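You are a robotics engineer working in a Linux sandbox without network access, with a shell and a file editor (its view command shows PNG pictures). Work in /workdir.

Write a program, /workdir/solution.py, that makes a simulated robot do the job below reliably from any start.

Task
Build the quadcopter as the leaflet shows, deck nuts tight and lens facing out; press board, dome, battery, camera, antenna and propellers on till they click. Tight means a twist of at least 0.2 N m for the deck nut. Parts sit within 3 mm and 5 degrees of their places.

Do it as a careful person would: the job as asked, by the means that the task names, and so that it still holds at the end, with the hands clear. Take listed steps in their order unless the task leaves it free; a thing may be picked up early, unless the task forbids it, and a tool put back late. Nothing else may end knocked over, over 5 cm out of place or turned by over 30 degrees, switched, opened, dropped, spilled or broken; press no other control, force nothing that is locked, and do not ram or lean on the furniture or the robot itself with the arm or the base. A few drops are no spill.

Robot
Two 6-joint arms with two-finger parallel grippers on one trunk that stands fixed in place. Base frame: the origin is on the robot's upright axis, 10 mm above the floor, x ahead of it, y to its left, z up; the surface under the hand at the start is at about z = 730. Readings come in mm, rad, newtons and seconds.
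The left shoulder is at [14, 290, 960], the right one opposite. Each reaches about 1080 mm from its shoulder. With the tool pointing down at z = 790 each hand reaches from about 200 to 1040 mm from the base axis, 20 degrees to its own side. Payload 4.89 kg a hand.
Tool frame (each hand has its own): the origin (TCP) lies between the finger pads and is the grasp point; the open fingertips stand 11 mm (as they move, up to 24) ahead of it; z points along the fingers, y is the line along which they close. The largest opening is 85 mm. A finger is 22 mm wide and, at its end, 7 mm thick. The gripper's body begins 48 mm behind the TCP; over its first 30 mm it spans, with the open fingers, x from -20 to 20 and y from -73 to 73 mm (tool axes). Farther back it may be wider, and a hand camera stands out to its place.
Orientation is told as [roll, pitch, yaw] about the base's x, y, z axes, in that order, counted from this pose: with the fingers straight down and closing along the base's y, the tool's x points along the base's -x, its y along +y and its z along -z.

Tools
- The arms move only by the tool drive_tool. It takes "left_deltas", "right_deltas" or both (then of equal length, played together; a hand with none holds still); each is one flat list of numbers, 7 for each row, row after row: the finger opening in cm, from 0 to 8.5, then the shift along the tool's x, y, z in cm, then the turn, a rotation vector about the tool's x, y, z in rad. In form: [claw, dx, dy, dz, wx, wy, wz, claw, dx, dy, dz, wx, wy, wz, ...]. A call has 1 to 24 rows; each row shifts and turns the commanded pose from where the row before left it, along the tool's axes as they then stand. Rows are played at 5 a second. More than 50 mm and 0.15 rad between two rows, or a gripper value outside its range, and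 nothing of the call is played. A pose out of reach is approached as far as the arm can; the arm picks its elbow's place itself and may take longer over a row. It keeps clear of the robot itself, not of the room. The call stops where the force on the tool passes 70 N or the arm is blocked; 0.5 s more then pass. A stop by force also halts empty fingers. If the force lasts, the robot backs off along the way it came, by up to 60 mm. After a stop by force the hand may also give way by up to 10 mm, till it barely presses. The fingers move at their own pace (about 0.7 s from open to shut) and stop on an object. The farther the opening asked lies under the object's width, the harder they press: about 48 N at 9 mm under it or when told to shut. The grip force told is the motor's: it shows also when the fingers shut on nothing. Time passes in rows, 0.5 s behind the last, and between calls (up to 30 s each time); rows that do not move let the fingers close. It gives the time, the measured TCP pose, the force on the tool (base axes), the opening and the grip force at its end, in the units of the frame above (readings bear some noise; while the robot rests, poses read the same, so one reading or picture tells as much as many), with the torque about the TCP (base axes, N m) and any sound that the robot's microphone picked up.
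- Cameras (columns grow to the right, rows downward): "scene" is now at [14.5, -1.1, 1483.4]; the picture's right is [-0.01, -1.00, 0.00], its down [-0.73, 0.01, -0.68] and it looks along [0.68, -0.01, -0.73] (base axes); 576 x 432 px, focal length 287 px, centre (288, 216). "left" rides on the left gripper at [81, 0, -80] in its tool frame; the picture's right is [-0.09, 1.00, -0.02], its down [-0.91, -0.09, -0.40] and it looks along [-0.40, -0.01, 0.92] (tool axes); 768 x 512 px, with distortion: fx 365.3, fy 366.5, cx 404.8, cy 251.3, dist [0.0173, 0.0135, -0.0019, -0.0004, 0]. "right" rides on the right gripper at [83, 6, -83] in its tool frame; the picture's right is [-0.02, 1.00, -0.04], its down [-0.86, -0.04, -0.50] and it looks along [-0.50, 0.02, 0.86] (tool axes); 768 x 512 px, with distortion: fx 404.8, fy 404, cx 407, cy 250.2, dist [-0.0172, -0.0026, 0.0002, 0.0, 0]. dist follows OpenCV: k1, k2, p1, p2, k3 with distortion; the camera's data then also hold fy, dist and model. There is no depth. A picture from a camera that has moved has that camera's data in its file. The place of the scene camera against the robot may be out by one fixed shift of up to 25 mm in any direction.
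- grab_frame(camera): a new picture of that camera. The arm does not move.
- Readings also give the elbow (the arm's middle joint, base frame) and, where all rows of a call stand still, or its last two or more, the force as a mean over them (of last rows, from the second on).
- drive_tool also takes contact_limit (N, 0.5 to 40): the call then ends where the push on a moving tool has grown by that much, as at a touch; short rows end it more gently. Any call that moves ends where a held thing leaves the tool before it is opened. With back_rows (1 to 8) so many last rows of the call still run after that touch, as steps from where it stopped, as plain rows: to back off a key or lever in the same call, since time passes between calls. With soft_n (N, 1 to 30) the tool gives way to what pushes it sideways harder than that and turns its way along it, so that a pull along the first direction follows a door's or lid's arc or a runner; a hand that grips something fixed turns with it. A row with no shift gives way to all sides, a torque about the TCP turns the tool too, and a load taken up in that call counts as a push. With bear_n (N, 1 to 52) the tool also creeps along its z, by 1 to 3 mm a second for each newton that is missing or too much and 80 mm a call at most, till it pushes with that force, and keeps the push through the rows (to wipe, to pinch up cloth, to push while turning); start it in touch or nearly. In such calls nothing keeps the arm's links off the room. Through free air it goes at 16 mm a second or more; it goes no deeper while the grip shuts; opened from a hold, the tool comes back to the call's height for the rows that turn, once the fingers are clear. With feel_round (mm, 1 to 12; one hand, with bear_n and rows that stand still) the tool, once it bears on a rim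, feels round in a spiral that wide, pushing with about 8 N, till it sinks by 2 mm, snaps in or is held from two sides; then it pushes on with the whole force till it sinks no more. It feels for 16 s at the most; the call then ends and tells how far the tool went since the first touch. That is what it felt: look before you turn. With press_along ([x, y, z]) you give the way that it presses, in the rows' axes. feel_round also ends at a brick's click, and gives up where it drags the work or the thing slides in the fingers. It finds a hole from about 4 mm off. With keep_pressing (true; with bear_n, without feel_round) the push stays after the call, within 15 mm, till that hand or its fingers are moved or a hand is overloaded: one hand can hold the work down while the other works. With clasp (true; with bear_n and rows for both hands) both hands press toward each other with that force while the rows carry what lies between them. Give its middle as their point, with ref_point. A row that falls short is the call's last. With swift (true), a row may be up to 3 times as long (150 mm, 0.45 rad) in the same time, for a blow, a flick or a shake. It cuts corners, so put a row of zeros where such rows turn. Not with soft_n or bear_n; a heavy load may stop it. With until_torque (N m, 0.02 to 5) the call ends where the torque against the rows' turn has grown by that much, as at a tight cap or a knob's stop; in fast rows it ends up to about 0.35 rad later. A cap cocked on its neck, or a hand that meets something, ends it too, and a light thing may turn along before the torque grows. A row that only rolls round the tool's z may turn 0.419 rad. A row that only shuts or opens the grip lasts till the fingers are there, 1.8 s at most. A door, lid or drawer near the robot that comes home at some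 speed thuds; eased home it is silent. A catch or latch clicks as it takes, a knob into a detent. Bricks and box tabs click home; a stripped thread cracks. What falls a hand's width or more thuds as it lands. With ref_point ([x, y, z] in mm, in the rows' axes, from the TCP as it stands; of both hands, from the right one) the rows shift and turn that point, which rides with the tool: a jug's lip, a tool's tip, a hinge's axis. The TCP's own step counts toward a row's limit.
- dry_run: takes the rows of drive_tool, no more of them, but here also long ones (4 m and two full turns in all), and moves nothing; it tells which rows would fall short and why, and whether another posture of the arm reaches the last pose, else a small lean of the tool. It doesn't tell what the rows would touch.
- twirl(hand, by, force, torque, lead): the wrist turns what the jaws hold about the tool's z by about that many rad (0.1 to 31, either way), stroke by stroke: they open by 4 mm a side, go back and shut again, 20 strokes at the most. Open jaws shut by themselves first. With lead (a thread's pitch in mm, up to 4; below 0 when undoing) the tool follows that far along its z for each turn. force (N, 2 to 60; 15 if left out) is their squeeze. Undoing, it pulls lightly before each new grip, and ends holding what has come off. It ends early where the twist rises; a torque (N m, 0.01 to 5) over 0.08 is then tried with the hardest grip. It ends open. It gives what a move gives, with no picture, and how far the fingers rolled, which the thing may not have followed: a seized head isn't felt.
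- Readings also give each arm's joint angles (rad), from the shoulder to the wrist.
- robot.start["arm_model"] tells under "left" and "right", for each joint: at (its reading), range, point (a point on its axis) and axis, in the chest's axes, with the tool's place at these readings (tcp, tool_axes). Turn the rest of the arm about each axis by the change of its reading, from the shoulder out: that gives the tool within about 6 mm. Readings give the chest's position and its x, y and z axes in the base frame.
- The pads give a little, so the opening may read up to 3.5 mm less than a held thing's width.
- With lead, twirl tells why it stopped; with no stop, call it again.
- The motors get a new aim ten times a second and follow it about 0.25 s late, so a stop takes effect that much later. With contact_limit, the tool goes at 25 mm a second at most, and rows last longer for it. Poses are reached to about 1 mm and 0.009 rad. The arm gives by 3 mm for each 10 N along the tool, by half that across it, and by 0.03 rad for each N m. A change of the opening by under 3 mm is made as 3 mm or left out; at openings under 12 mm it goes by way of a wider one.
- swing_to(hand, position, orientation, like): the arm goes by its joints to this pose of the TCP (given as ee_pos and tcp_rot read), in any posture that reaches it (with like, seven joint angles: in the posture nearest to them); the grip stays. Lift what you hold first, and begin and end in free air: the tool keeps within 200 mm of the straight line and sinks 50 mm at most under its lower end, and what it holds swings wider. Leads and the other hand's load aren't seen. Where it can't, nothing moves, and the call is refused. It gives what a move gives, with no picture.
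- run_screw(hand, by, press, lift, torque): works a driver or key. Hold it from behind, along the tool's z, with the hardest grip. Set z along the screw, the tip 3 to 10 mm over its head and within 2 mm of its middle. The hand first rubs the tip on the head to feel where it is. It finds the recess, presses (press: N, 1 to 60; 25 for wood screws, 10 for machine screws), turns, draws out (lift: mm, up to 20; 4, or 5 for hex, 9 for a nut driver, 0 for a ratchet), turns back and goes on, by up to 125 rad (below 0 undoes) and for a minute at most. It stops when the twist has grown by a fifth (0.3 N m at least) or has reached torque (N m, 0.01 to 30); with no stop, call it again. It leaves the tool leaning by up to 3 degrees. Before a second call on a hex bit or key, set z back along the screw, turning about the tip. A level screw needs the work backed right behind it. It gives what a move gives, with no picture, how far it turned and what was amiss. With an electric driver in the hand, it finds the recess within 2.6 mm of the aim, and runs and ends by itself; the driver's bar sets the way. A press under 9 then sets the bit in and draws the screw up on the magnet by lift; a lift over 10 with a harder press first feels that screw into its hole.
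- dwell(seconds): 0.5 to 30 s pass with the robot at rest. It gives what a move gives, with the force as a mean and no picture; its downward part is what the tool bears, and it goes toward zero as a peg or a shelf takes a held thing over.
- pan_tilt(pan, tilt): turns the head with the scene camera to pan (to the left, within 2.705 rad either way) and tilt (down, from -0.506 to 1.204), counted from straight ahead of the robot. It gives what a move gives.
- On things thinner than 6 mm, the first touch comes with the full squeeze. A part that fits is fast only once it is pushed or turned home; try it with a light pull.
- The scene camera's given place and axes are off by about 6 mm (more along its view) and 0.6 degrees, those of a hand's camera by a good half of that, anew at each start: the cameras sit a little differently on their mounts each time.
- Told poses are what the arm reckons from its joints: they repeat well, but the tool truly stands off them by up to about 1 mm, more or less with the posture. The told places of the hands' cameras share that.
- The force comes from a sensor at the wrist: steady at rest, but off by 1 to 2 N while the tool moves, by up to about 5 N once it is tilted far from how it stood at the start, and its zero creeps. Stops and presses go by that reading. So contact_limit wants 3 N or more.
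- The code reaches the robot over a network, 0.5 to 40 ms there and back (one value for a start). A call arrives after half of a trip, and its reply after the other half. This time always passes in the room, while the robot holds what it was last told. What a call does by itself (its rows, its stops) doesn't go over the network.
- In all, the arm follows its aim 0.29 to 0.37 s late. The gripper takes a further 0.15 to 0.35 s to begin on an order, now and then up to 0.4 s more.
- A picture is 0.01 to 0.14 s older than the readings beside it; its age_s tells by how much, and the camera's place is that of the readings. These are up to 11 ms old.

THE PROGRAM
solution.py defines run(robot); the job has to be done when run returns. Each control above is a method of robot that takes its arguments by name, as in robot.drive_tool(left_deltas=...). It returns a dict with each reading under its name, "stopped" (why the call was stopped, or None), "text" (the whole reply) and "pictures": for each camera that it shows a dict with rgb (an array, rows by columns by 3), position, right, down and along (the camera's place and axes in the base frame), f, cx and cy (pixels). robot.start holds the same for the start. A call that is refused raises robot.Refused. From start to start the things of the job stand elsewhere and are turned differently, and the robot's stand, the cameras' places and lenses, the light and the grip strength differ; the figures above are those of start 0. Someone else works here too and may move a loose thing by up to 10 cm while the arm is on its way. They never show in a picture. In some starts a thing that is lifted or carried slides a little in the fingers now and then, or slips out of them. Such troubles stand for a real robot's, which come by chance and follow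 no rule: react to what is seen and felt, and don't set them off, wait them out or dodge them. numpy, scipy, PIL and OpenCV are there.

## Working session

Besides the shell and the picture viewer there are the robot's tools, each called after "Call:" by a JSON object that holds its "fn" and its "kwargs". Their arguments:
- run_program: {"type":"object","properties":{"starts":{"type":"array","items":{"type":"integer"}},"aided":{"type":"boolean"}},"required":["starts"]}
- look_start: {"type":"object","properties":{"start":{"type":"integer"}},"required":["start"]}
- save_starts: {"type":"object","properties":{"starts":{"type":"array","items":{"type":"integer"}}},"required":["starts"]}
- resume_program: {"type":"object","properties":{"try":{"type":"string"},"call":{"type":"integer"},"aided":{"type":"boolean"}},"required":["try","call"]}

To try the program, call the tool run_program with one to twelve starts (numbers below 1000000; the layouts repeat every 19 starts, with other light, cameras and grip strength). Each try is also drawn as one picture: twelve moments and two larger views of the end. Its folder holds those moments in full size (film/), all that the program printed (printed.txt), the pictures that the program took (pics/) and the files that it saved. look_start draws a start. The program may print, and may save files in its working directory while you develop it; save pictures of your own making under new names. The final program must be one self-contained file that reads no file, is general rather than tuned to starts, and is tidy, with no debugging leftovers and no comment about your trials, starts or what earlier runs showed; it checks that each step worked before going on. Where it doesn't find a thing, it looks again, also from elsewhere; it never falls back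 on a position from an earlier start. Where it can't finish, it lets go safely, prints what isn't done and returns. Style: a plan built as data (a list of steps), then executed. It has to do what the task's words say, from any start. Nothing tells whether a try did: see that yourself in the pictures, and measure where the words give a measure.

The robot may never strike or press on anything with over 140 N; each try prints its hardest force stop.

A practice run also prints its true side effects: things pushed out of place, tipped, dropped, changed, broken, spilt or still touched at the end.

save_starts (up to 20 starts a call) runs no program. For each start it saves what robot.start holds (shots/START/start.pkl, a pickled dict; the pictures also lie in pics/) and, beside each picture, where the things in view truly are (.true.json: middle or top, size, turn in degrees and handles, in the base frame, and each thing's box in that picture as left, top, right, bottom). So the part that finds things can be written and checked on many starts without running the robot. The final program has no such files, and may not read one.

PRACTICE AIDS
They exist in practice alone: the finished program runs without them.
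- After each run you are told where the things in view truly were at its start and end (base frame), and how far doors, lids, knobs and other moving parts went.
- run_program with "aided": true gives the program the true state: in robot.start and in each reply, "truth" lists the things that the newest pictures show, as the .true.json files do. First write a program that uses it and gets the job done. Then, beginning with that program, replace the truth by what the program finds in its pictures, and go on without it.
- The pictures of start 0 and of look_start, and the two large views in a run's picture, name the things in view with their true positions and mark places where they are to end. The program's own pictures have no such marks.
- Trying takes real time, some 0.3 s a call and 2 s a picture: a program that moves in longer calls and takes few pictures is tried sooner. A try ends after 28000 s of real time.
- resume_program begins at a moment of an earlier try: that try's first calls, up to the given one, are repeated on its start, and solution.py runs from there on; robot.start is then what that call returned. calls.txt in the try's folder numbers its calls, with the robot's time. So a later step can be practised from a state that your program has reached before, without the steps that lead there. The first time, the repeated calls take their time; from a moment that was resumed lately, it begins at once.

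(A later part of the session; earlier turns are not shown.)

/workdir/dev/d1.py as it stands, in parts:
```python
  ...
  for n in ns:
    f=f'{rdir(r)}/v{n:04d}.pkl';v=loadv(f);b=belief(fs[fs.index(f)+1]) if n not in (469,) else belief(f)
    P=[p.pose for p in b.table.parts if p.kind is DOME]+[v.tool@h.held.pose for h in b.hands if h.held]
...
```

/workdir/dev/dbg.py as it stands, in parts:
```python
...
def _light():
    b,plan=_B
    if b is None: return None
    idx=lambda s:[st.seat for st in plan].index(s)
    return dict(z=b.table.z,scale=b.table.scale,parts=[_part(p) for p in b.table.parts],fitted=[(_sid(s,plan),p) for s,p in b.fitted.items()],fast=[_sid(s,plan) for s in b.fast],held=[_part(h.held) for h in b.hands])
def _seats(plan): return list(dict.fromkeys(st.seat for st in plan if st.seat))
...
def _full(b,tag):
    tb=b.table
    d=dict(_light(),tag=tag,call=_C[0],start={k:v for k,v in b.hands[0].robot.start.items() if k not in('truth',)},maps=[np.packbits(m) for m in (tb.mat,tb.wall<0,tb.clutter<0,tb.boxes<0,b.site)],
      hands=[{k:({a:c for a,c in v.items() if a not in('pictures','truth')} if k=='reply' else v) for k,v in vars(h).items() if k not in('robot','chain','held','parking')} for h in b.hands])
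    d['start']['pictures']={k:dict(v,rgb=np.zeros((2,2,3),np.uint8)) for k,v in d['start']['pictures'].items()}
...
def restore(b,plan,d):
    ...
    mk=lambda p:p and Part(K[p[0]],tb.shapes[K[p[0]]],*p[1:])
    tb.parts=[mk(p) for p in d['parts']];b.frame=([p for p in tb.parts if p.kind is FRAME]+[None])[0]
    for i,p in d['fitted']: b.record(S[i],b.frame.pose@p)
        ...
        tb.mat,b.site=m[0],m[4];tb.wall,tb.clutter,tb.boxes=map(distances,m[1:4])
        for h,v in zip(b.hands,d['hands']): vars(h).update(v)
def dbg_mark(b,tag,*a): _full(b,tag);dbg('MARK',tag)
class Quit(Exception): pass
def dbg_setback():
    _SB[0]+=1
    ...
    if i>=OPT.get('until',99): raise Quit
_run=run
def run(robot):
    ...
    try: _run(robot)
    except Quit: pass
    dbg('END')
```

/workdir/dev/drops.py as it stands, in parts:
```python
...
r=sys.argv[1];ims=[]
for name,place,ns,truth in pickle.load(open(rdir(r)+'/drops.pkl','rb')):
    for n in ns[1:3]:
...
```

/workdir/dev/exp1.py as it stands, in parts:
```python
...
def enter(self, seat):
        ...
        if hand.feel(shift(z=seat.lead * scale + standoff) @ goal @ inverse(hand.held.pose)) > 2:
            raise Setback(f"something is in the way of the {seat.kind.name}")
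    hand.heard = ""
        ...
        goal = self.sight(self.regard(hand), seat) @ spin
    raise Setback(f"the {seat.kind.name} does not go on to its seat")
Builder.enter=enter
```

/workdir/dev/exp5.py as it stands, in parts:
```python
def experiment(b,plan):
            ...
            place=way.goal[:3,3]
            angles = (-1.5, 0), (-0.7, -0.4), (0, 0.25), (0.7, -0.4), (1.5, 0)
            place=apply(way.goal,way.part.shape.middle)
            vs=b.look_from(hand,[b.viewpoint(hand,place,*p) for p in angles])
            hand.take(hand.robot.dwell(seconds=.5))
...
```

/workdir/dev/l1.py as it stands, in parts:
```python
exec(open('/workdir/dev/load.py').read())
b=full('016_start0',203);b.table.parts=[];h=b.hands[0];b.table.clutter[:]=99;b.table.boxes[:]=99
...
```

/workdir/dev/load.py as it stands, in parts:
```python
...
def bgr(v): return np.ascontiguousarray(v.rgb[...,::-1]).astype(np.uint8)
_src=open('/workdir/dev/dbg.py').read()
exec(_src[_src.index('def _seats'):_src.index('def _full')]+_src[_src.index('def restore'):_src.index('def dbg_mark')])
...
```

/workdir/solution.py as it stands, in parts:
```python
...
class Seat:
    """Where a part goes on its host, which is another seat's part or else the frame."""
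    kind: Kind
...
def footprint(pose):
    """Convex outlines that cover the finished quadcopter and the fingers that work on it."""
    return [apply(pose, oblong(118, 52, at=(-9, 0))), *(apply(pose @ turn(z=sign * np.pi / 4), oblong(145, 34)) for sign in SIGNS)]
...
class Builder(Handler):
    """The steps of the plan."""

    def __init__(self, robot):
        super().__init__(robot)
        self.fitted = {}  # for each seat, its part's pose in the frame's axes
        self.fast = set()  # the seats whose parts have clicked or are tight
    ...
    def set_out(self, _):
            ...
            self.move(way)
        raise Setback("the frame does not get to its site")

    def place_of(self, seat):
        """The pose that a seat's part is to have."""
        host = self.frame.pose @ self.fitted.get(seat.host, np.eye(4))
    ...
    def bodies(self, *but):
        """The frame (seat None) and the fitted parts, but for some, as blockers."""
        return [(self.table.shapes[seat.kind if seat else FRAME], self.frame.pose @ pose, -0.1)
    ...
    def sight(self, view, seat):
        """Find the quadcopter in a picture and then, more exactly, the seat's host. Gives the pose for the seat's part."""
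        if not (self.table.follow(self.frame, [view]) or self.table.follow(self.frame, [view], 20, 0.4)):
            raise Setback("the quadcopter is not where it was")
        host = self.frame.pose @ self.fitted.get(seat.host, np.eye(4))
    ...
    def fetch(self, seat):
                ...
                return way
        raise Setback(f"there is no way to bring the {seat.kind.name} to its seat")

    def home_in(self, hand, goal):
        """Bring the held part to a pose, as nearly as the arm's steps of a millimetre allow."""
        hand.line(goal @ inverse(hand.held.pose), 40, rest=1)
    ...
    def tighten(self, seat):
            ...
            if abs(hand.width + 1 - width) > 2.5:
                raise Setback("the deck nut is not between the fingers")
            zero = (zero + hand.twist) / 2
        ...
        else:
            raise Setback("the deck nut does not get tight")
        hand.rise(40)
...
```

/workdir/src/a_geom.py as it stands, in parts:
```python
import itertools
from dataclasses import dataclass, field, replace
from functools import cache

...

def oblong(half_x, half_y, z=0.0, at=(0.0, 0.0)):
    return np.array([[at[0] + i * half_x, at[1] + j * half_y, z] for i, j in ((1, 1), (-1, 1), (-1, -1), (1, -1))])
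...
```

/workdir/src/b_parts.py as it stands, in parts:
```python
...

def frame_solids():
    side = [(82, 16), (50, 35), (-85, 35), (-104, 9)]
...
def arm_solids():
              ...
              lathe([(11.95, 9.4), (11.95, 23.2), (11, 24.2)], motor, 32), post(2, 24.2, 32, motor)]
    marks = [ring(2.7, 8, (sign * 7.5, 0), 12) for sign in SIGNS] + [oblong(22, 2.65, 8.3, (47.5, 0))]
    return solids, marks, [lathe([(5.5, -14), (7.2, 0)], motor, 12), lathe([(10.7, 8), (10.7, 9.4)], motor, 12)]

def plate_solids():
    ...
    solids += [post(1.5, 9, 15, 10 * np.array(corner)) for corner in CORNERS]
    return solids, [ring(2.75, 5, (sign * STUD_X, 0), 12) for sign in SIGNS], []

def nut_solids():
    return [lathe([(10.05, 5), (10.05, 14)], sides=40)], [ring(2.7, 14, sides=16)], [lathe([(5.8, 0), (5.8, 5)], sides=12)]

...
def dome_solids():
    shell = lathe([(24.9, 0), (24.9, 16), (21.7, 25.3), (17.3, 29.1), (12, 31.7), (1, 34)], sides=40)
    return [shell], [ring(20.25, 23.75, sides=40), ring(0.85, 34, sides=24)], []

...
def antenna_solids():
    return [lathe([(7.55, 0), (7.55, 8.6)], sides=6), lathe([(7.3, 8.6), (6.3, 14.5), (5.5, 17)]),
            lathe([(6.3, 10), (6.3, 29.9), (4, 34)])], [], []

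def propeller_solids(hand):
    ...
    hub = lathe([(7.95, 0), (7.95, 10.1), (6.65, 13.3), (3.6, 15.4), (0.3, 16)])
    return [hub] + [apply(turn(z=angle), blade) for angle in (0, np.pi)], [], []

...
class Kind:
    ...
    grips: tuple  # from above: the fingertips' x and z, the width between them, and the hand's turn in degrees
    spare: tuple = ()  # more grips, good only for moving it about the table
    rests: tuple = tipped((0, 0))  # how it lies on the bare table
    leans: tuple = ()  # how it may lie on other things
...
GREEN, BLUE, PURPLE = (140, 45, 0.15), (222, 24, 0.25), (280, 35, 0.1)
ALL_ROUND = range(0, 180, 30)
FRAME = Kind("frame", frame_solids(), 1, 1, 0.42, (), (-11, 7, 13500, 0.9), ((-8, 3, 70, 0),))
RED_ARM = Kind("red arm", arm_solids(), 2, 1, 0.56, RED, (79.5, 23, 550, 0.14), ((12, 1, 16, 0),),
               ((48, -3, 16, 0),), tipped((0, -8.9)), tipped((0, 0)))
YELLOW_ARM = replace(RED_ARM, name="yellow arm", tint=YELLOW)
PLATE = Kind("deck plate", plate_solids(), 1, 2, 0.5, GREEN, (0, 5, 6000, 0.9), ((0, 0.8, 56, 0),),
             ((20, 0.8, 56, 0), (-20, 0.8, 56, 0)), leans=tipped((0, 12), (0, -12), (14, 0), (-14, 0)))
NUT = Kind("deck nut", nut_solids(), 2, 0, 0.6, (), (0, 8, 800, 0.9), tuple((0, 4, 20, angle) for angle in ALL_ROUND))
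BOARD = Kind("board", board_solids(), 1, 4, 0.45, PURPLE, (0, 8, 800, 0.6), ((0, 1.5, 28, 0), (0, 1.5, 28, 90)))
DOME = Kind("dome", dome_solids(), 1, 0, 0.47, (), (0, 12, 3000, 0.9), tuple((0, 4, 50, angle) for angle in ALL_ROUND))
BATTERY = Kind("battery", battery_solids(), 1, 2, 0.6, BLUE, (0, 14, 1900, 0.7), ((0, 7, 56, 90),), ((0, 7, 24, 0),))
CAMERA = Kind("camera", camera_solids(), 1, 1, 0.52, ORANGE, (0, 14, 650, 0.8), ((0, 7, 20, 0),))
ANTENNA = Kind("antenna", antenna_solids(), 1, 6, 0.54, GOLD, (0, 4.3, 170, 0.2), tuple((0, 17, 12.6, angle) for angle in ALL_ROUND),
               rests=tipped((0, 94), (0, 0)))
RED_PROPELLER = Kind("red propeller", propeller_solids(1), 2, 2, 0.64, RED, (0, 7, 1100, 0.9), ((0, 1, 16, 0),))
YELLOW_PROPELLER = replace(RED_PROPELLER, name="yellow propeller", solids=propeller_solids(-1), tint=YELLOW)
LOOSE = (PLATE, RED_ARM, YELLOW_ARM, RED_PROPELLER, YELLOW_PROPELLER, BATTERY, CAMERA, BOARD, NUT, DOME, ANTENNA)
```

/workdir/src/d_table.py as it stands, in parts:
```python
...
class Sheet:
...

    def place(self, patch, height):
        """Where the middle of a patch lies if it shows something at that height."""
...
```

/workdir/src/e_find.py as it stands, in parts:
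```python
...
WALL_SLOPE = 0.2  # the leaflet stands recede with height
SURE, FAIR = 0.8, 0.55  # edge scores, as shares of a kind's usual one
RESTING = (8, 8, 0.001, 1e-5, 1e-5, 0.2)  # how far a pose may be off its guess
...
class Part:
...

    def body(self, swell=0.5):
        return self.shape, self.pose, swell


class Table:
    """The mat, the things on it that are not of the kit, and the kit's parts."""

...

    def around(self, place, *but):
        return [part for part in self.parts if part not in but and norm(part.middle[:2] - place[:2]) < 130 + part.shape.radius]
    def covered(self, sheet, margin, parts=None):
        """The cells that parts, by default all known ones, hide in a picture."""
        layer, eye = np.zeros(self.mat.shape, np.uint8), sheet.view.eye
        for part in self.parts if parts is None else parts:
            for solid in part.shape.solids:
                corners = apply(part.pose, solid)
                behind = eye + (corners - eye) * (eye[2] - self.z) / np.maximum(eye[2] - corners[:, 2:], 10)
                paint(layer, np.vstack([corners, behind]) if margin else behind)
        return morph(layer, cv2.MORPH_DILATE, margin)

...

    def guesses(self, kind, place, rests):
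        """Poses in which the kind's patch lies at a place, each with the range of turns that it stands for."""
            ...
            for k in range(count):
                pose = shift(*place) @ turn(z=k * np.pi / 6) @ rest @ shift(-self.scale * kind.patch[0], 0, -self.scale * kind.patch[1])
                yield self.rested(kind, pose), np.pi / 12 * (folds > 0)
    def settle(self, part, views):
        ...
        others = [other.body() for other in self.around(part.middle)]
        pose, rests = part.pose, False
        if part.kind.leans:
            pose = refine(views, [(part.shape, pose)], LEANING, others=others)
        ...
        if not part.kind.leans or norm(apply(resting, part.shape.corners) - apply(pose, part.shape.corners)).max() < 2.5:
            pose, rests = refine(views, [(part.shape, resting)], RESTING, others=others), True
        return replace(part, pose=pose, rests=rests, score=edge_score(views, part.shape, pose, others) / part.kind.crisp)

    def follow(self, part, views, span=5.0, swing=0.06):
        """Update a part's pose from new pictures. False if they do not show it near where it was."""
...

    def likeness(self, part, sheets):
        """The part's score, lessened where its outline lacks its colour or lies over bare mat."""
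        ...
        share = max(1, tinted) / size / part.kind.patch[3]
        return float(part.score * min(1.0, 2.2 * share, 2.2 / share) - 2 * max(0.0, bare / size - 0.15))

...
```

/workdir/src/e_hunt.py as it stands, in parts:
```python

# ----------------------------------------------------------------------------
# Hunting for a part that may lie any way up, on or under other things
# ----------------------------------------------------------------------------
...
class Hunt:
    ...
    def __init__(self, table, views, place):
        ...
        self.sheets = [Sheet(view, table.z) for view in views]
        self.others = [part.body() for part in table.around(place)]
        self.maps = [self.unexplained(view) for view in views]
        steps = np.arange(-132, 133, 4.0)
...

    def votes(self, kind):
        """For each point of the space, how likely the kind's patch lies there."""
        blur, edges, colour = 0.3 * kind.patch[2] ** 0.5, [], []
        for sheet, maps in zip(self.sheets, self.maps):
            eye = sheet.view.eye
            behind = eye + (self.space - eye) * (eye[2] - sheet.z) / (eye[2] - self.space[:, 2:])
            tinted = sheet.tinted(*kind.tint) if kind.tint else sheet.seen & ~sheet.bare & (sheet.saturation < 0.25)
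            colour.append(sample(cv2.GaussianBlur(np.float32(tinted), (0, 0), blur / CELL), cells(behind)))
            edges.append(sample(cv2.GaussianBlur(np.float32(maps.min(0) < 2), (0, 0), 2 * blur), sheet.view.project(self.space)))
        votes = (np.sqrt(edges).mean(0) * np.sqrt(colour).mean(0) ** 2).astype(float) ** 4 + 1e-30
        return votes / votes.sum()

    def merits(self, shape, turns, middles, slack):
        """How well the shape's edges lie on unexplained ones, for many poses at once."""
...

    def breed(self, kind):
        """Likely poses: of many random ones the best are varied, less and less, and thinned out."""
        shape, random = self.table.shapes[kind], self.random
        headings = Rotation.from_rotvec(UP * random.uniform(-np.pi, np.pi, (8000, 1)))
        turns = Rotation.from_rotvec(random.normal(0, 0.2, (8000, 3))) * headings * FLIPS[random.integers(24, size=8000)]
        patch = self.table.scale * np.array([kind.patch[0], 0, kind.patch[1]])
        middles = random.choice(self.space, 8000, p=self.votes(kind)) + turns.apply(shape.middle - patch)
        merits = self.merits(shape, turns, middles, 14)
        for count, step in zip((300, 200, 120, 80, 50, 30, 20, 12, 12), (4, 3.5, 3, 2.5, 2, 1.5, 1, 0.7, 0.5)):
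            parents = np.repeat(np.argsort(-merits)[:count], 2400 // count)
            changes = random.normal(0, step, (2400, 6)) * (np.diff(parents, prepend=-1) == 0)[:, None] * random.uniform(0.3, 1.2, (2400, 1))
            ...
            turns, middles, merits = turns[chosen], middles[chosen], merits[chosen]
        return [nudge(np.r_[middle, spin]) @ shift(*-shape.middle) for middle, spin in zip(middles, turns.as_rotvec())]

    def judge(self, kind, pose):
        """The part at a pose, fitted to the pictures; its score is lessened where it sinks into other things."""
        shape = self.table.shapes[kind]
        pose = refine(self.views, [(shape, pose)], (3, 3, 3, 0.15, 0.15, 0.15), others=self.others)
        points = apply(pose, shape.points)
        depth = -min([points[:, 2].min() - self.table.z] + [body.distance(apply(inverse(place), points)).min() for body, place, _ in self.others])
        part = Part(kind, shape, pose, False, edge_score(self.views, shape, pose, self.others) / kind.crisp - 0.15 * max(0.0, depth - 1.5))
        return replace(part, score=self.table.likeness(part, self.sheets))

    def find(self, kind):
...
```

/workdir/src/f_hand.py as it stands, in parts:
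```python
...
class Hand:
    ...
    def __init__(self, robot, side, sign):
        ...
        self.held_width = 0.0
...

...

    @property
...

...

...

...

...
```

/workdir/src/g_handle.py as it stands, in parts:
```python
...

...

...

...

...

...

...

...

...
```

```bash
cd /workdir && python - <<'E'
import re
def sub(f,a,b,n=1):
    s=open(f).read();assert s.count(a)>=1,(f,a);assert n==0 or s.count(a)==n,(f,a,s.count(a));open(f,'w').write(s.replace(a,b))
def cut(f,a,z,b):
    s=open(f).read();i=s.index(a);j=s.index(z,i) if z else len(s);open(f,'w').write(s[:i]+b+s[j:])
open('dev/ed.py','w').write('''def sub(f,a,b,n=1):
    f='/workdir/src/'+f+'.py';s=open(f).read();assert s.count(a)>=1,(f,a);assert n==0 or s.count(a)==n,(f,a,s.count(a));open(f,'w').write(s.replace(a,b))
def cut(f,a,z,b):
    f='/workdir/src/'+f+'.py';s=open(f).read();i=s.index(a);j=s.index(z,i) if z else len(s);open(f,'w').write(s[:i]+b+s[j:])
''')
exec(open('dev/ed.py').read())
# parts
sub('a_geom','''def oblong(''','''def bore(radius, z, at=(0.0, 0.0)):
    """A ring that faces down."""
    return ring(radius, z, at, 12)[::-1]


def oblong(''')
sub('b_parts','''    marks = [ring(2.7, 8, (sign * 7.5, 0), 12) for sign in SIGNS] + [oblong(22, 2.65, 8.3, (47.5, 0))]
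''','''    marks = [*hole(2.7, 8, 7.5), *hole(2.7, 8, -7.5), oblong(22, 2.65, 8.3, (47.5, 0))]
''')
sub('b_parts','''def frame_solids():''','''def hole(radius, top, x=0.0):
    return ring(radius, top, (x, 0), 12), bore(radius, 0, (x, 0))


def frame_solids():''')
sub('b_parts','[ring(2.75, 5, (sign * STUD_X, 0), 12) for sign in SIGNS], []','[*hole(2.75, 5, STUD_X), *hole(2.75, 5, -STUD_X)], []')
sub('b_parts','''    return [lathe([(10.05, 5), (10.05, 14)], sides=40)], [ring(2.7, 14, sides=16)], [lathe([(5.8, 0), (5.8, 5)], sides=12)]''',
'''    return [lathe([(10.05, 5), (10.05, 14)], sides=40), lathe([(6, 0), (6, 5)])], hole(2.7, 14), []''')
sub('b_parts','[ring(20.25, 23.75, sides=40), ring(0.85, 34, sides=24)]','[ring(22.05, 0.4, sides=40), ring(20.25, 23.75, sides=40), ring(0.85, 34), ring(22.05, sides=40)[::-1]]')
sub('b_parts','''(4, 34)])], [], []''','''(4, 34)])], [bore(3.2, 0)], []''')
sub('b_parts','''for angle in (0, np.pi)], [], []''','''for angle in (0, np.pi)], [bore(2.3, 0)], []''')
sub('b_parts','''    spare: tuple = ()  # more grips, good only for moving it about the table
''','''    pinches: tuple  # from any side: their middle's x and z, their width, and the axis along which the fingers close
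''')
cut('b_parts','ALL_ROUND = ','YELLOW_PROPELLER = ','''ALL_ROUND = range(0, 180, 30)
X, Y, Z, ROUND = range(4)
FRAME = Kind("frame", frame_solids(), 1, 1, 0.42, (), (-11, 7, 13500, 0.9), ((-8, 3, 70, 0),), ((-8, 7, 70, Y),))
RED_ARM = Kind("red arm", arm_solids(), 2, 1, 0.56, RED, (79.5, 23, 550, 0.14), ((12, 1, 16, 0),),
               ((0, 4, 16, Y), (24, 4, 16, Y), (48, 4, 16, Y), (79.5, 19, 24, ROUND)), tipped((0, -8.9)), tipped((0, 0)))
YELLOW_ARM = replace(RED_ARM, name="yellow arm", tint=YELLOW)
PLATE = Kind("deck plate", plate_solids(), 1, 2, 0.5, GREEN, (0, 5, 6000, 0.9), ((0, 0.8, 56, 0),),
             ((0, 2.5, 56, Y), (25, 2.5, 56, Y), (-25, 2.5, 56, Y), (0, 8.2, 43.4, ROUND)),
             leans=tipped((0, 12), (0, -12), (14, 0), (-14, 0)))
NUT = Kind("deck nut", nut_solids(), 2, 0, 0.58, (), (0, 8, 800, 0.9),
           tuple((0, 4, 20, angle) for angle in ALL_ROUND), ((0, 10, 20, ROUND),))
BOARD = Kind("board", board_solids(), 1, 4, 0.45, PURPLE, (0, 8, 800, 0.6),
             ((0, 1.5, 28, 0), (0, 1.5, 28, 90)), ((0, 6, 28, X), (0, 6, 28, Y)))
DOME = Kind("dome", dome_solids(), 1, 0, 0.38, (), (0, 12, 3000, 0.9),
            tuple((0, 4, 50, angle) for angle in ALL_ROUND), ((0, 10, 50, ROUND),))
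BATTERY = Kind("battery", battery_solids(), 1, 2, 0.6, BLUE, (0, 14, 1900, 0.7),
               ((0, 7, 56, 90),), ((0, 13, 56, X), (0, 13, 24, Y)))
CAMERA = Kind("camera", camera_solids(), 1, 1, 0.52, ORANGE, (0, 14, 650, 0.8), ((0, 7, 20, 0),), ((0, 14, 20, Y), (4.5, 13, 29, X)))
ANTENNA = Kind("antenna", antenna_solids(), 1, 6, 0.54, GOLD, (0, 4.3, 170, 0.2),
               tuple((0, 17, 12.6, angle) for angle in ALL_ROUND), ((0, 24, 12.6, ROUND),), tipped((0, 0), (0, 94)))
RED_PROPELLER = Kind("red propeller", propeller_solids(1), 2, 2, 0.64, RED, (0, 7, 1100, 0.9),
                     ((0, 1, 16, 0),), ((0, 6, 16, Y), (0, 8, 16, Z)))
''')
# find
sub('e_find','SURE, FAIR = 0.8, 0.55  #','SURE, FAIR, FAINT = 0.8, 0.55, 0.38  #')
cut('e_find','''        pose, rests = part.pose, False
''','''            pose, rests = refine''','''        pose, rests, free = part.pose, False, part.kind.leans or not part.rests
        if free:
            pose = refine(views, [(part.shape, pose)], LEANING, others=others)
        lean = max((Rotation.align_vectors([UP], [pose[:3, :3] @ rest[2, :3]])[0].as_rotvec() for rest in part.kind.rests), key=lambda v: -norm(v))
        resting = self.rested(part.kind, about(pivot_of(part.shape, pose), [0, 0, 0, *lean]) @ pose)
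        if not free or norm(apply(resting, part.shape.corners) - apply(pose, part.shape.corners)).max() < 2.5:
''')
sub('e_find','''        lean = max((Rotation.align_vectors([UP], [pose[:3, :3] @ rest[2, :3]])[0].as_rotvec() for rest in part.kind.rests), key=lambda v: -norm(v))
''','''        lean = min((swivel(pose[:3, :3] @ rest[2, :3], UP) for rest in part.kind.rests), key=norm)
''')
sub('a_geom','''# ----------------------------------------------------------------------------
# Shapes''','''def swivel(a, b):
    """The rotation vector that turns one direction into another."""
    return unit(np.cross(a, b)) * np.arctan2(norm(np.cross(a, b)), a @ b)


# ----------------------------------------------------------------------------
# Shapes''')
cut('e_find','    def follow(','    def likeness','''    def follow(self, part, views, span=5.0, swing=0.06, least=FAIR):
        """Update a part's pose from new pictures. False if they do not show it near where it was."""
        self.parts.remove(part)
        others = [other.body() for other in self.around(part.middle)]
        pose = align(views, part.shape, part.pose, span, 1.5 + span / 50, swing, others) if span > 5 else part.pose
        found = self.settle(replace(part, pose=align(views, part.shape, pose, min(span, 5), 1, 0.06, others)), views)
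        self.parts.append(part)
        dbg("follow", part.kind.name, found.score, P6(inverse(part.pose) @ found.pose), found.rests)  #DBG
        if found.score > least:
            part.pose, part.rests = found.pose, found.rests
        return found.score > least

''')
sub('e_find','''    def body(self, swell=0.5):''','''    @property
    def upright(self):
        return self.rests and tilt(self.pose) < 1

    def body(self, swell=0.5):''')
sub('e_find','''        return self.shape, self.pose, swell
''','''        return self.shape, self.pose, swell

    def distance(self, points):
        return self.shape.distance(apply(inverse(self.pose), points))
''')
sub('e_find','''        layer, eye = np.zeros(self.mat.shape, np.uint8), sheet.view.eye
''','''        layer = np.zeros(self.mat.shape, np.uint8)
''')
sub('e_find','''                behind = eye + (corners - eye) * (eye[2] - self.z) / np.maximum(eye[2] - corners[:, 2:], 10)
                paint(layer, np.vstack([corners, behind]) if margin else behind)
''','''                paint(layer, np.vstack([corners, sheet.behind(corners)]) if margin else sheet.behind(corners))
''')
sub('d_table','''    def place(self''','''    def behind(self, points):
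        """The places on the table that some points hide."""
        eye = self.view.eye
        return eye + (points - eye) * (eye[2] - self.z) / np.maximum(eye[2] - points[:, 2:], 10)

    def place(self''')
# hunt
cut('e_hunt','    def votes','    def merits','''    def votes(self, kind):
        """For each point of the space, how likely the kind's patch lies there: by new edges alone, and by colour too."""
        blur, edges, colour = max(6.0, 0.3 * kind.patch[2] ** 0.5), [], []
        for sheet, maps in zip(self.sheets, self.maps):
            tinted = sheet.tinted(*kind.tint) if kind.tint else sheet.seen & ~sheet.bare & (sheet.saturation < 0.25)
            layers = np.float32(np.dstack([tinted, tinted if kind.tint and kind.patch[3] > 0.5 else sheet.tinted(*PALE)]))
            colour.append(sample(cv2.GaussianBlur(layers, (0, 0), blur / CELL), cells(sheet.behind(self.space))))
            edges.append(sample(cv2.GaussianBlur(np.float32(maps.min(0) < 2), (0, 0), 2 * blur), sheet.view.project(self.space)))
        votes = (np.sqrt(edges).mean(0)[:, None] * np.sqrt(colour).mean(0) ** 2).astype(float) ** 4 + 1e-30
        return (votes / votes.sum(0)).mean(1)

''')
sub('e_hunt','sheet.tinted(*PALE)]))','pale]))')
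sub('e_hunt','''            tinted = sheet.tinted(*kind.tint) if kind.tint else sheet.seen & ~sheet.bare & (sheet.saturation < 0.25)
''','''            grey = sheet.seen & ~sheet.bare & (sheet.saturation < 0.25)
            tinted, pale = sheet.tinted(*kind.tint) if kind.tint else grey, grey & (sheet.light > 1.2)
''')
sub('e_hunt','lies there: by new edges alone, and by colour too."""','lies there, by new edges and by colour or paleness."""')
cut('e_hunt','    def judge',None,'''    def judge(self, kind, shape, pose):
        """The part fitted to the pictures near a pose, and its merit. It scores less if it floats or sinks into things."""
        pose = refine(self.views, [(shape, pose)], (3, 3, 3, 0.15, 0.15, 0.15), others=self.others)
        points = apply(pose, shape.points)
        gap = min([points[:, 2].min() - self.table.z] + [other.distance(points).min() for other in self.near])
        score = edge_score(self.views, shape, pose, self.others) / kind.crisp - np.interp(gap, (-8, -1.5, 1, 3), (1, 0, 0, 0.12))
        part = Part(kind, shape, pose, False, score)
        part.score = self.table.likeness(part, self.sheets)
        return part.score * sum(len(view.edges_of(shape, pose, self.others)) for view in self.views) ** 0.25, part

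    def find(self, kind, shape):
        """The best fit of a part, or None if there is no fair one."""
        fits = []
        for attempt in range(4):
            fits += [self.judge(kind, shape, pose) for pose in self.breed(kind, shape)]
            part = best(fits)[1]
            if attempt and part.score > SURE:
                break
        dbg("HUNT", kind.name, part.middle, [(round(m, 2), round(p.score, 2), round(np.degrees(tilt(p.pose)))) for m, p in sorted(fits, key=lambda f: -f[0])[:8]])  #DBG
        return part if part.score > FAIR else None
''')
sub('e_hunt','''        self.others = [part.body() for part in table.around(place)]
''','''        self.near = table.around(place)
        self.others = [part.body() for part in self.near]
''')
sub('e_hunt','''    def breed(self, kind):''','''    def breed(self, kind, shape):''')
sub('e_hunt','''        shape, random = self.table.shapes[kind], self.random
''','''        random = self.random
''')
sub('e_hunt','''        return [nudge(np.r_[middle, spin]) @ shift(*-shape.middle) for middle, spin in zip(middles, turns.as_rotvec())]
''','''        return [nudge(np.r_[middle, spin]) @ shift(*-shape.middle) for middle, spin in zip(middles, turns.as_rotvec())]

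    @staticmethod
    def fittest(kind, turns, middles, merits, count):
        """Indices of the best poses; one that is much like a better one counts for less."""
        order = np.argsort(-merits)[:600]
        axes = turns[order].as_matrix()
        traits = np.c_[middles[order] / 12, axes[:, :, 2] * 2, axes[:, :, 0] * 2 * (kind.folds == 1)]
        rivals = np.tril(norm(traits[:, None] - traits) < 1, -1).sum(1)
        return order[np.argsort(-merits[order] / (1 + rivals) ** 0.4)[:count]]
''')
sub('e_hunt','np.repeat(np.argsort(-merits)[:count], 2400 // count)','np.repeat(self.fittest(kind, turns, middles, merits, count), 2400 // count)')
sub('e_hunt','30, 20, 12, 12)','30, 20, 12, 6)')
E
cat > dev/h1.py <<'E'
exec(open('/workdir/dev/load.py').read())
r=sys.argv[1];ims=[];K={k.name:k for k in LOOSE};extra=[]
for i,(name,place,ns,truth) in enumerate(pickle.load(open(rdir(r)+'/drops.pkl','rb'))):
    if len(sys.argv)>2 and str(i) not in sys.argv[2:]: continue
    V=[loadv(f'{rdir(r)}/v{n:04d}.pkl') for n in ns];b=belief(f'{rdir(r)}/v{ns[0]:04d}.pkl')
    b.table.parts+=extra
    t0=time.time();h=Hunt(b.table,V,place);p=h.find(K[name],b.table.shapes[K[name]])
    if not p: continue
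    t=min([t for t in truth if all(w in t['name'] for w in name.split())],key=lambda t:norm(t['centre']-p.middle))
    print(i,name,round(time.time()-t0),'err',p.middle-t['centre'],'tilt',t['tilt'])
    extra.append(p);ims+=[overlay(V[2],[(p.shape,p.pose)],300,25)]
save('m1',mont(ims,5))
E
python dev/h1.py 024
```

```text
HUNT yellow propeller [709.05 -11.09 739.23] [(5.26, 1.04, 1), (5.26, 1.04, 1), (5.26, 1.04, 1), (5.25, 1.04, 1), (2.73, 0.52, 179), (2.7, 0.51, 179), (2.66, 0.51, 179), (2.64, 0.5, 179)]
0 yellow propeller 7 err [ 1.05 -0.09  1.23] tilt 0
HUNT red propeller [631.65  21.44 738.92] [(5.84, 1.08, 160), (5.84, 1.08, 160), (5.83, 1.08, 160), (5.83, 1.08, 160), (5.83, 1.08, 160), (5.47, 1.05, 20), (5.47, 1.05, 20), (5.47, 1.05, 20)]
1 red propeller 7 err [ 0.65 -0.56  0.92] tilt 161
HUNT yellow propeller [523.01 -97.12 738.95] [(5.06, 0.99, 88), (5.05, 0.99, 88), (5.05, 0.99, 88), (5.04, 0.99, 88), (3.67, 0.73, 92), (3.67, 0.73, 92), (1.72, 0.35, 17), (0.94, 0.18, 91)]
2 yellow propeller 8 err [ 1.01 -0.12  0.95] tilt 90
HUNT red propeller [ 636.03 -202.01  739.06] [(5.73, 1.15, 0), (5.72, 1.15, 0), (5.72, 1.15, 0), (5.72, 1.15, 0), (2.99, 0.58, 175), (2.9, 0.56, 178), (2.82, 0.54, 164), (2.7, 0.52, 180)]
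3 red propeller 8 err [ 0.03 -0.01  1.06] tilt 0
HUNT antenna [526.38 -36.55 748.09] [(1.37, 0.28, 0), (1.36, 0.28, 0), (1.36, 0.28, 0), (1.36, 0.28, 0), (1.36, 0.28, 0), (1.36, 0.28, 0), (1.35, 0.28, 0), (1.35, 0.28, 0)]
HUNT camera [ 694.75 -106.12  756.93] [(6.1, 1.14, 0), (6.1, 1.14, 0), (5.65, 1.06, 179), (5.65, 1.06, 179), (5.08, 0.95, 179), (5.02, 0.93, 1), (4.89, 0.89, 95), (4.68, 0.87, 1)]
5 camera 7 err [ 0.75 -0.12  0.93] tilt 0
HUNT battery [568.64 -52.01 760.11] [(7.08, 1.09, 0), (7.08, 1.09, 0), (7.08, 1.09, 0), (7.08, 1.09, 0), (7.07, 1.09, 0), (6.3, 1.04, 179), (5.95, 0.92, 3), (5.45, 0.86, 95)]
6 battery 7 err [ 0.64 -0.01  1.11] tilt 0
HUNT deck nut [ 653.2 -111.3  766.6] [(3.55, 0.73, 89), (3.54, 0.73, 89), (3.53, 0.73, 89), (3.51, 0.72, 89), (3.51, 0.72, 89), (3.5, 0.72, 89), (3.48, 0.72, 89), (3.43, 0.71, 89)]
7 deck nut 11 err [ 0.2 -0.3  0.6] tilt 90
HUNT board [634.36 -69.49 765.59] [(5.35, 1.17, 2), (5.12, 1.11, 3), (5.12, 1.11, 3), (1.92, 0.4, 23), (1.62, 0.36, 36), (1.44, 0.29, 171), (0.85, 0.17, 150), (0.71, 0.15, 37)]
8 board 7 err [ 0.36  0.51 -0.41] tilt 0
HUNT deck nut [596.17 -42.86 766.11] [(3.41, 0.73, 89), (3.37, 0.72, 89), (3.37, 0.71, 89), (2.73, 0.58, 96), (1.93, 0.4, 168), (1.53, 0.31, 165), (1.29, 0.27, 149), (1.28, 0.27, 107)]
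9 deck nut 11 err [0.17 0.14 0.11] tilt 90
```

```bash
cd /workdir && python - <<'E'
exec(open('dev/ed.py').read())
sub('e_find','''        return float(part.score * min(1.0, 2.2 * share, 2.2 / share)''','''        beneath = apply(part.pose, self.patch_of(part.kind))[2] < part.middle[2] - 8
        return float(part.score * min(1.0, 2.2 * share + 0.8 * beneath, 2.2 / share)''')
sub('e_find','''    def around(self''','''    def patch_of(self, kind):
        return self.scale * np.array([kind.patch[0], 0, kind.patch[1]])

    def around(self''')
sub('e_find','shift(-self.scale * kind.patch[0], 0, -self.scale * kind.patch[1])','shift(*-self.patch_of(kind))')
sub('e_hunt','''        patch = self.table.scale * np.array([kind.patch[0], 0, kind.patch[1]])
''','')
sub('e_hunt','shape.middle - patch)','shape.middle - self.table.patch_of(kind))')
# hand
sub('f_hand','''        self.held_width = 0.0
''','''        self.held_width = 0.0
        self.slipped = None  # a part that has left the fingers, with its pose at that moment
''')
sub('f_hand','''            part, self.held = self.held, None
            raise Setback(f"the {part.kind.name} has slipped out of the fingers")
        return stopped
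''','''            self.slipped = self.part_with()
            raise Setback(f"the {self.slipped.kind.name} has slipped out of the fingers")
        return stopped

    def part_with(self):
        """Count the hand as empty. Gives the part that it held, with its pose in the room."""
        part, self.held = self.held, None
        return replace(part, pose=self.pose @ part.pose, rests=True)
''')
sub('f_hand','''        """End a push."""
''','''        """End a push."""
        if norm(self.force) > 15:
            self.bear(2)
''')
sub('f_hand','''    def rise(self''','''    def back_off(self, distance):
        return self.line(self.aim @ shift(z=-distance), 60)

    def rise(self''')
# handler
sub('g_handle','''        self.frame = None  # the frame with all that is fitted to it, as one part
''','''        self.active = self.hands[0]
''')
sub('g_handle','''    # Moving
''','''    @property
    def frame(self):
        """The frame with all that is fitted to it, as one part."""
        return next((part for part in self.table.parts if part.kind is FRAME), None)

    @property
    def missing(self):
        """The kinds of the loose parts whose places are not known."""
        return list((Counter(self.loose) - Counter(part.kind for part in self.table.parts)).elements())

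    # Moving
''')
sub('a_geom','import itertools\n','import itertools\nfrom collections import Counter\n')
sub('g_handle','''        points = self.bulk(hand)
        height = max(self.over(hand, end)[2, 3] for end in (hand.aim, pose))
''','''        self.active, points = hand, self.bulk(hand)
        height = max(self.over(hand, tool)[2, 3] for tool in [hand.aim, *hand.route(pose, 0, 0)])
''')
sub('g_handle','''    def get_bearings(self):''','''    def look_round(self, hand, point):
        """Close pictures of a point from several sides."""
        return self.look_from(hand, [self.viewpoint(hand, point, yaw, pitch) for yaw, pitch in ASPECTS])

    def get_bearings(self):''')
sub('g_handle','''            angles = (-1.5, 0), (-0.7, -0.4), (0, 0.25), (0.7, -0.4), (1.5, 0)
            close = self.look_from(hand, [self.viewpoint(hand, apply(rough, (-11, 0, 14)), *pair) for pair in angles])
''','''            close = self.look_round(hand, apply(rough, (-11, 0, 14)))
''')
sub('g_handle','''SURVEY_Z = 1030.0
''','''SURVEY_Z = 1030.0
ASPECTS = ((-1.5, 0), (-0.7, -0.4), (0, 0.25), (0.7, -0.4), (1.5, 0))  # the hand's yaw and pitch for close pictures
''')
cut('g_handle','''        self.frame = Part(FRAME''','''    # Choosing a hand''','''        self.table.parts = [Part(FRAME, self.table.shapes[FRAME], levelled(pose, self.table.z))]
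        sheets = [Sheet(view, self.table.z) for view in views]
        self.table.outline(sheets)
        self.table.spot(self.loose, sheets)
        self.table.outline(sheets)
        self.table.chart(sheets)
        dbg_table(self)  #DBG

    def review(self, views):
        """Bring the known parts' poses up to date with new pictures, and forget those parts that are gone."""
        for part in list(self.table.parts):
            near = in_sight(views, part.shape, part.pose, 0.6)[:3]
            if len(near) < 2 or self.table.follow(part, near):
                continue
            if part.kind is not FRAME:
                self.table.parts.remove(part)
            elif not any(self.table.follow(part, near, *search) for search in ((30, 0.6), (130, np.pi))):
                self.table.parts.remove(part)
                found = Hunt(self.table, near, part.middle).find(FRAME, part.shape)
                self.table.parts.append(self.table.settle(found, near) if found else part)

    def examine(self, place):
        """Look closely at what lies about a place, and hunt there for the missing parts."""
        hand = max(self.hands, key=lambda hand: hand.sign * place[1] + 120 * (hand is self.active))
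        dbg("EXAMINE", place)  #DBG
        views = self.look_round(hand, np.r_[place[:2], self.table.z + 20])
        self.review(views)
        for kind in self.missing if views else ():
            found = Hunt(self.table, views, place).find(kind, self.table.shapes[kind])
            if found:
                self.table.parts.append(self.table.settle(found, views))

    def survey(self):
        """Look the whole table over again; then, while parts are missing, look closely wherever one of them may be."""
        views = [view for hand in self.hands for view in self.look_over(hand)]
        self.review(views)
        sheets = [Sheet(view, self.table.z) for view in views]
        self.table.chart(sheets)
        for place in self.table.leads(self.missing, sheets)[:5] + [self.frame.middle]:
            if self.missing:
                self.examine(place)
        self.table.chart(sheets)
        dbg_table(self)  #DBG

    def parts_of(self, kind):
        if not any(part.kind is kind for part in self.table.parts):
            self.survey()
        parts = [part for part in self.table.parts if part.kind is kind]
        if not parts:
            raise Setback(f"no {kind.name} is to be seen")
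        return parts

''')
sub('e_find','''    def guesses(self''','''    def leads(self, kinds, sheets):
        """Places where parts of these kinds may lie, from the likeliest on."""
        hints = [place for kind in set(kinds) for sheet in sheets for place in self.seeds(kind, sheet)]
        hints += 3 * [GRID[patch].mean(0) for patch in patches(self.clutter < 0, 100, 8000)]
        leads = []
        while hints:
            near = max((norm(hints - place) < 12 for place in hints), key=np.sum)
            leads.append(np.array(hints)[near].mean(0))
            hints = [place for place in hints if near.sum() > 1 and norm(place - leads[-1]) > 60]
        return leads

    def guesses(self''')
cut('g_handle','    def side_grips','    def strain','''    def pinches(self, part):
        """Like grips, but from all sides, for a part that lies anyhow."""
        level = np.arctan2(part.pose[2, 0], -part.pose[2, 1])
        for x, z, width, axis in part.kind.pinches:
            point, width = apply(part.pose, self.table.scale * np.array([x, 0, z])), self.table.scale * width
            lines = [(part.pose @ turn(z=level + np.radians(angle)))[:3, 0] for angle in ALL_ROUND] if axis == ROUND else [part.pose[:3, axis]]
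            shut, opened = gripper(round(width)), gripper(round(width + MARGIN))
            for line, sign, lean, depth in itertools.product([line for line in lines if abs(line[2]) < 0.75], SIGNS, LEANS, (2.5, 7)):
                tool, along = shift(*point), unit(line * line[2] - UP)
                tool[:3, :3] = np.column_stack([np.cross(sign * line, along), sign * line, along])
                tool = tool @ turn(y=lean) @ shift(5 * np.sin(2 * lean), 0, depth - fingertip(width))
                tool = shift(z=max(0.0, self.table.z + 1 - apply(tool, np.vstack([shut.corners, opened.corners]))[:, 2].min())) @ tool
                across, _, ahead = apply(inverse(tool), point)
                gap = min(part.distance(apply(tool, opened.points)).min(), opened.distance(apply(inverse(tool) @ part.pose, part.shape.points)).min())
                if abs(across) < 10 and ahead < fingertip(width) - 0.5 and gap > 0.3:
                    yield inverse(part.pose) @ tool, width

''')
sub('g_handle','''MARGIN = 9.0''','''LEANS = np.radians([0, 20, -20, 38, -38, 50, -50, 62, -62, 74, -74])  # of the tool from the vertical
MARGIN = 9.0''')
sub('g_handle',''' is None or points[:, 2].min() < self.table.z + 0.2:
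            return np.inf, []
''',''' is None:
            return np.inf, []
''')
sub('g_handle','''        if wrist[:, 2].min() < self.table.z + CARRY:''','''        if wrist[:, 2].min() < self.table.z + CARRY or (points[:, 2] < self.table.z + 0.2 + 8 * (norm(points - pose[:3, 3]) > 70)).any():''')
sub('g_handle','other.shape.distance(apply(inverse(other.pose), points + lift * UP))','other.distance(points + lift * UP)')
sub('g_handle','''(0.3 if other is self.frame else 1.5)''','''(0.3 if other.kind is FRAME else 1.5)''')
cut('g_handle','    def ways(','    def free_spots','''    def grasps(self, part, grips):
        """The ways to take a part, as yet with no goal."""
        for hand, (grip, width) in itertools.product(self.hands, grips):
            cost, blockers = self.strain(hand, part.pose @ grip, width + MARGIN, part)
            cost += 0.3 * (hand is not self.active)
            cost += sum(3 * (distance < 8 and angle < 0.4) for distance, angle in (apart(snag, part.pose @ grip) for snag in self.snags))
            if cost < np.inf:
                yield Way(cost, hand, part, grip, width, None, blockers)

    def onward(self, way, goal, extra=0.0):
        """The way with a goal."""
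        cost, blockers = self.strain(way.hand, goal @ way.grip, way.width + MARGIN, way.part)
        return replace(way, cost=way.cost + cost + extra, goal=goal, blockers=way.blockers + blockers)

''')
cut('g_handle','    def poses_at','    # Taking and','''    def upturned(self, way, lean):
        """The way with, as its goal, the pose on the table that is as upright as a tool with that lean can make it."""
        rest = way.part.kind.rests[0]
        spin = swivel((rest @ way.grip)[:3, 2], -UP)
        left = max(0.0, norm(spin) - lean)
        goal = turn(*unit(spin) * left) @ rest @ shift(*-way.part.shape.middle)
        tool, bottom = goal @ way.grip, apply(goal, way.part.shape.corners)[:, 2].min()
        fingers = np.vstack([gripper(round(way.width + margin)).corners for margin in (0, MARGIN)])
        drop = max(0.0, bottom + 0.5 - apply(tool, fingers)[:, 2].min())
        cost = 1.5 * (left > 0) + 4 * left + 0.3 * drop + abs(tool[2, 1]) + 2 + tool[2, 2] + (way.part.pose @ way.grip)[2, 2]
        return replace(way, cost=way.cost + cost, goal=shift(z=self.table.z + drop - bottom) @ goal)

    def way_aside(self, part):
        """The best way to a free spot, which also brings the part as far upright as may be; None if there is none."""
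        spots, found = list(self.free_spots(part, part.middle)), Way(np.inf, *[None] * 6)
        for grips, handicap in ((self.grips(part.kind.grips * (tilt(part.pose) < 0.6)), 0.0), (self.pinches(part), 1.0)):
            drafts = [] if found.cost < 1.5 else [self.upturned(way, lean) for way in self.grasps(part, grips) for lean in LEANS[3::2]]
            for way in sorted({(way.hand, way.goal.tobytes(), way.grip.tobytes()): way for way in drafts}.values(), key=lambda way: way.cost)[:60]:
                for (rank, spot), angle in itertools.product(enumerate(spots), np.arange(8) * np.pi / 4):
                    if way.cost + handicap + 0.3 * rank < found.cost - 0.05:
                        found = cheapest([found, self.onward(way, shift(*spot) @ turn(z=angle) @ way.goal, handicap + 0.3 * rank)]) or found
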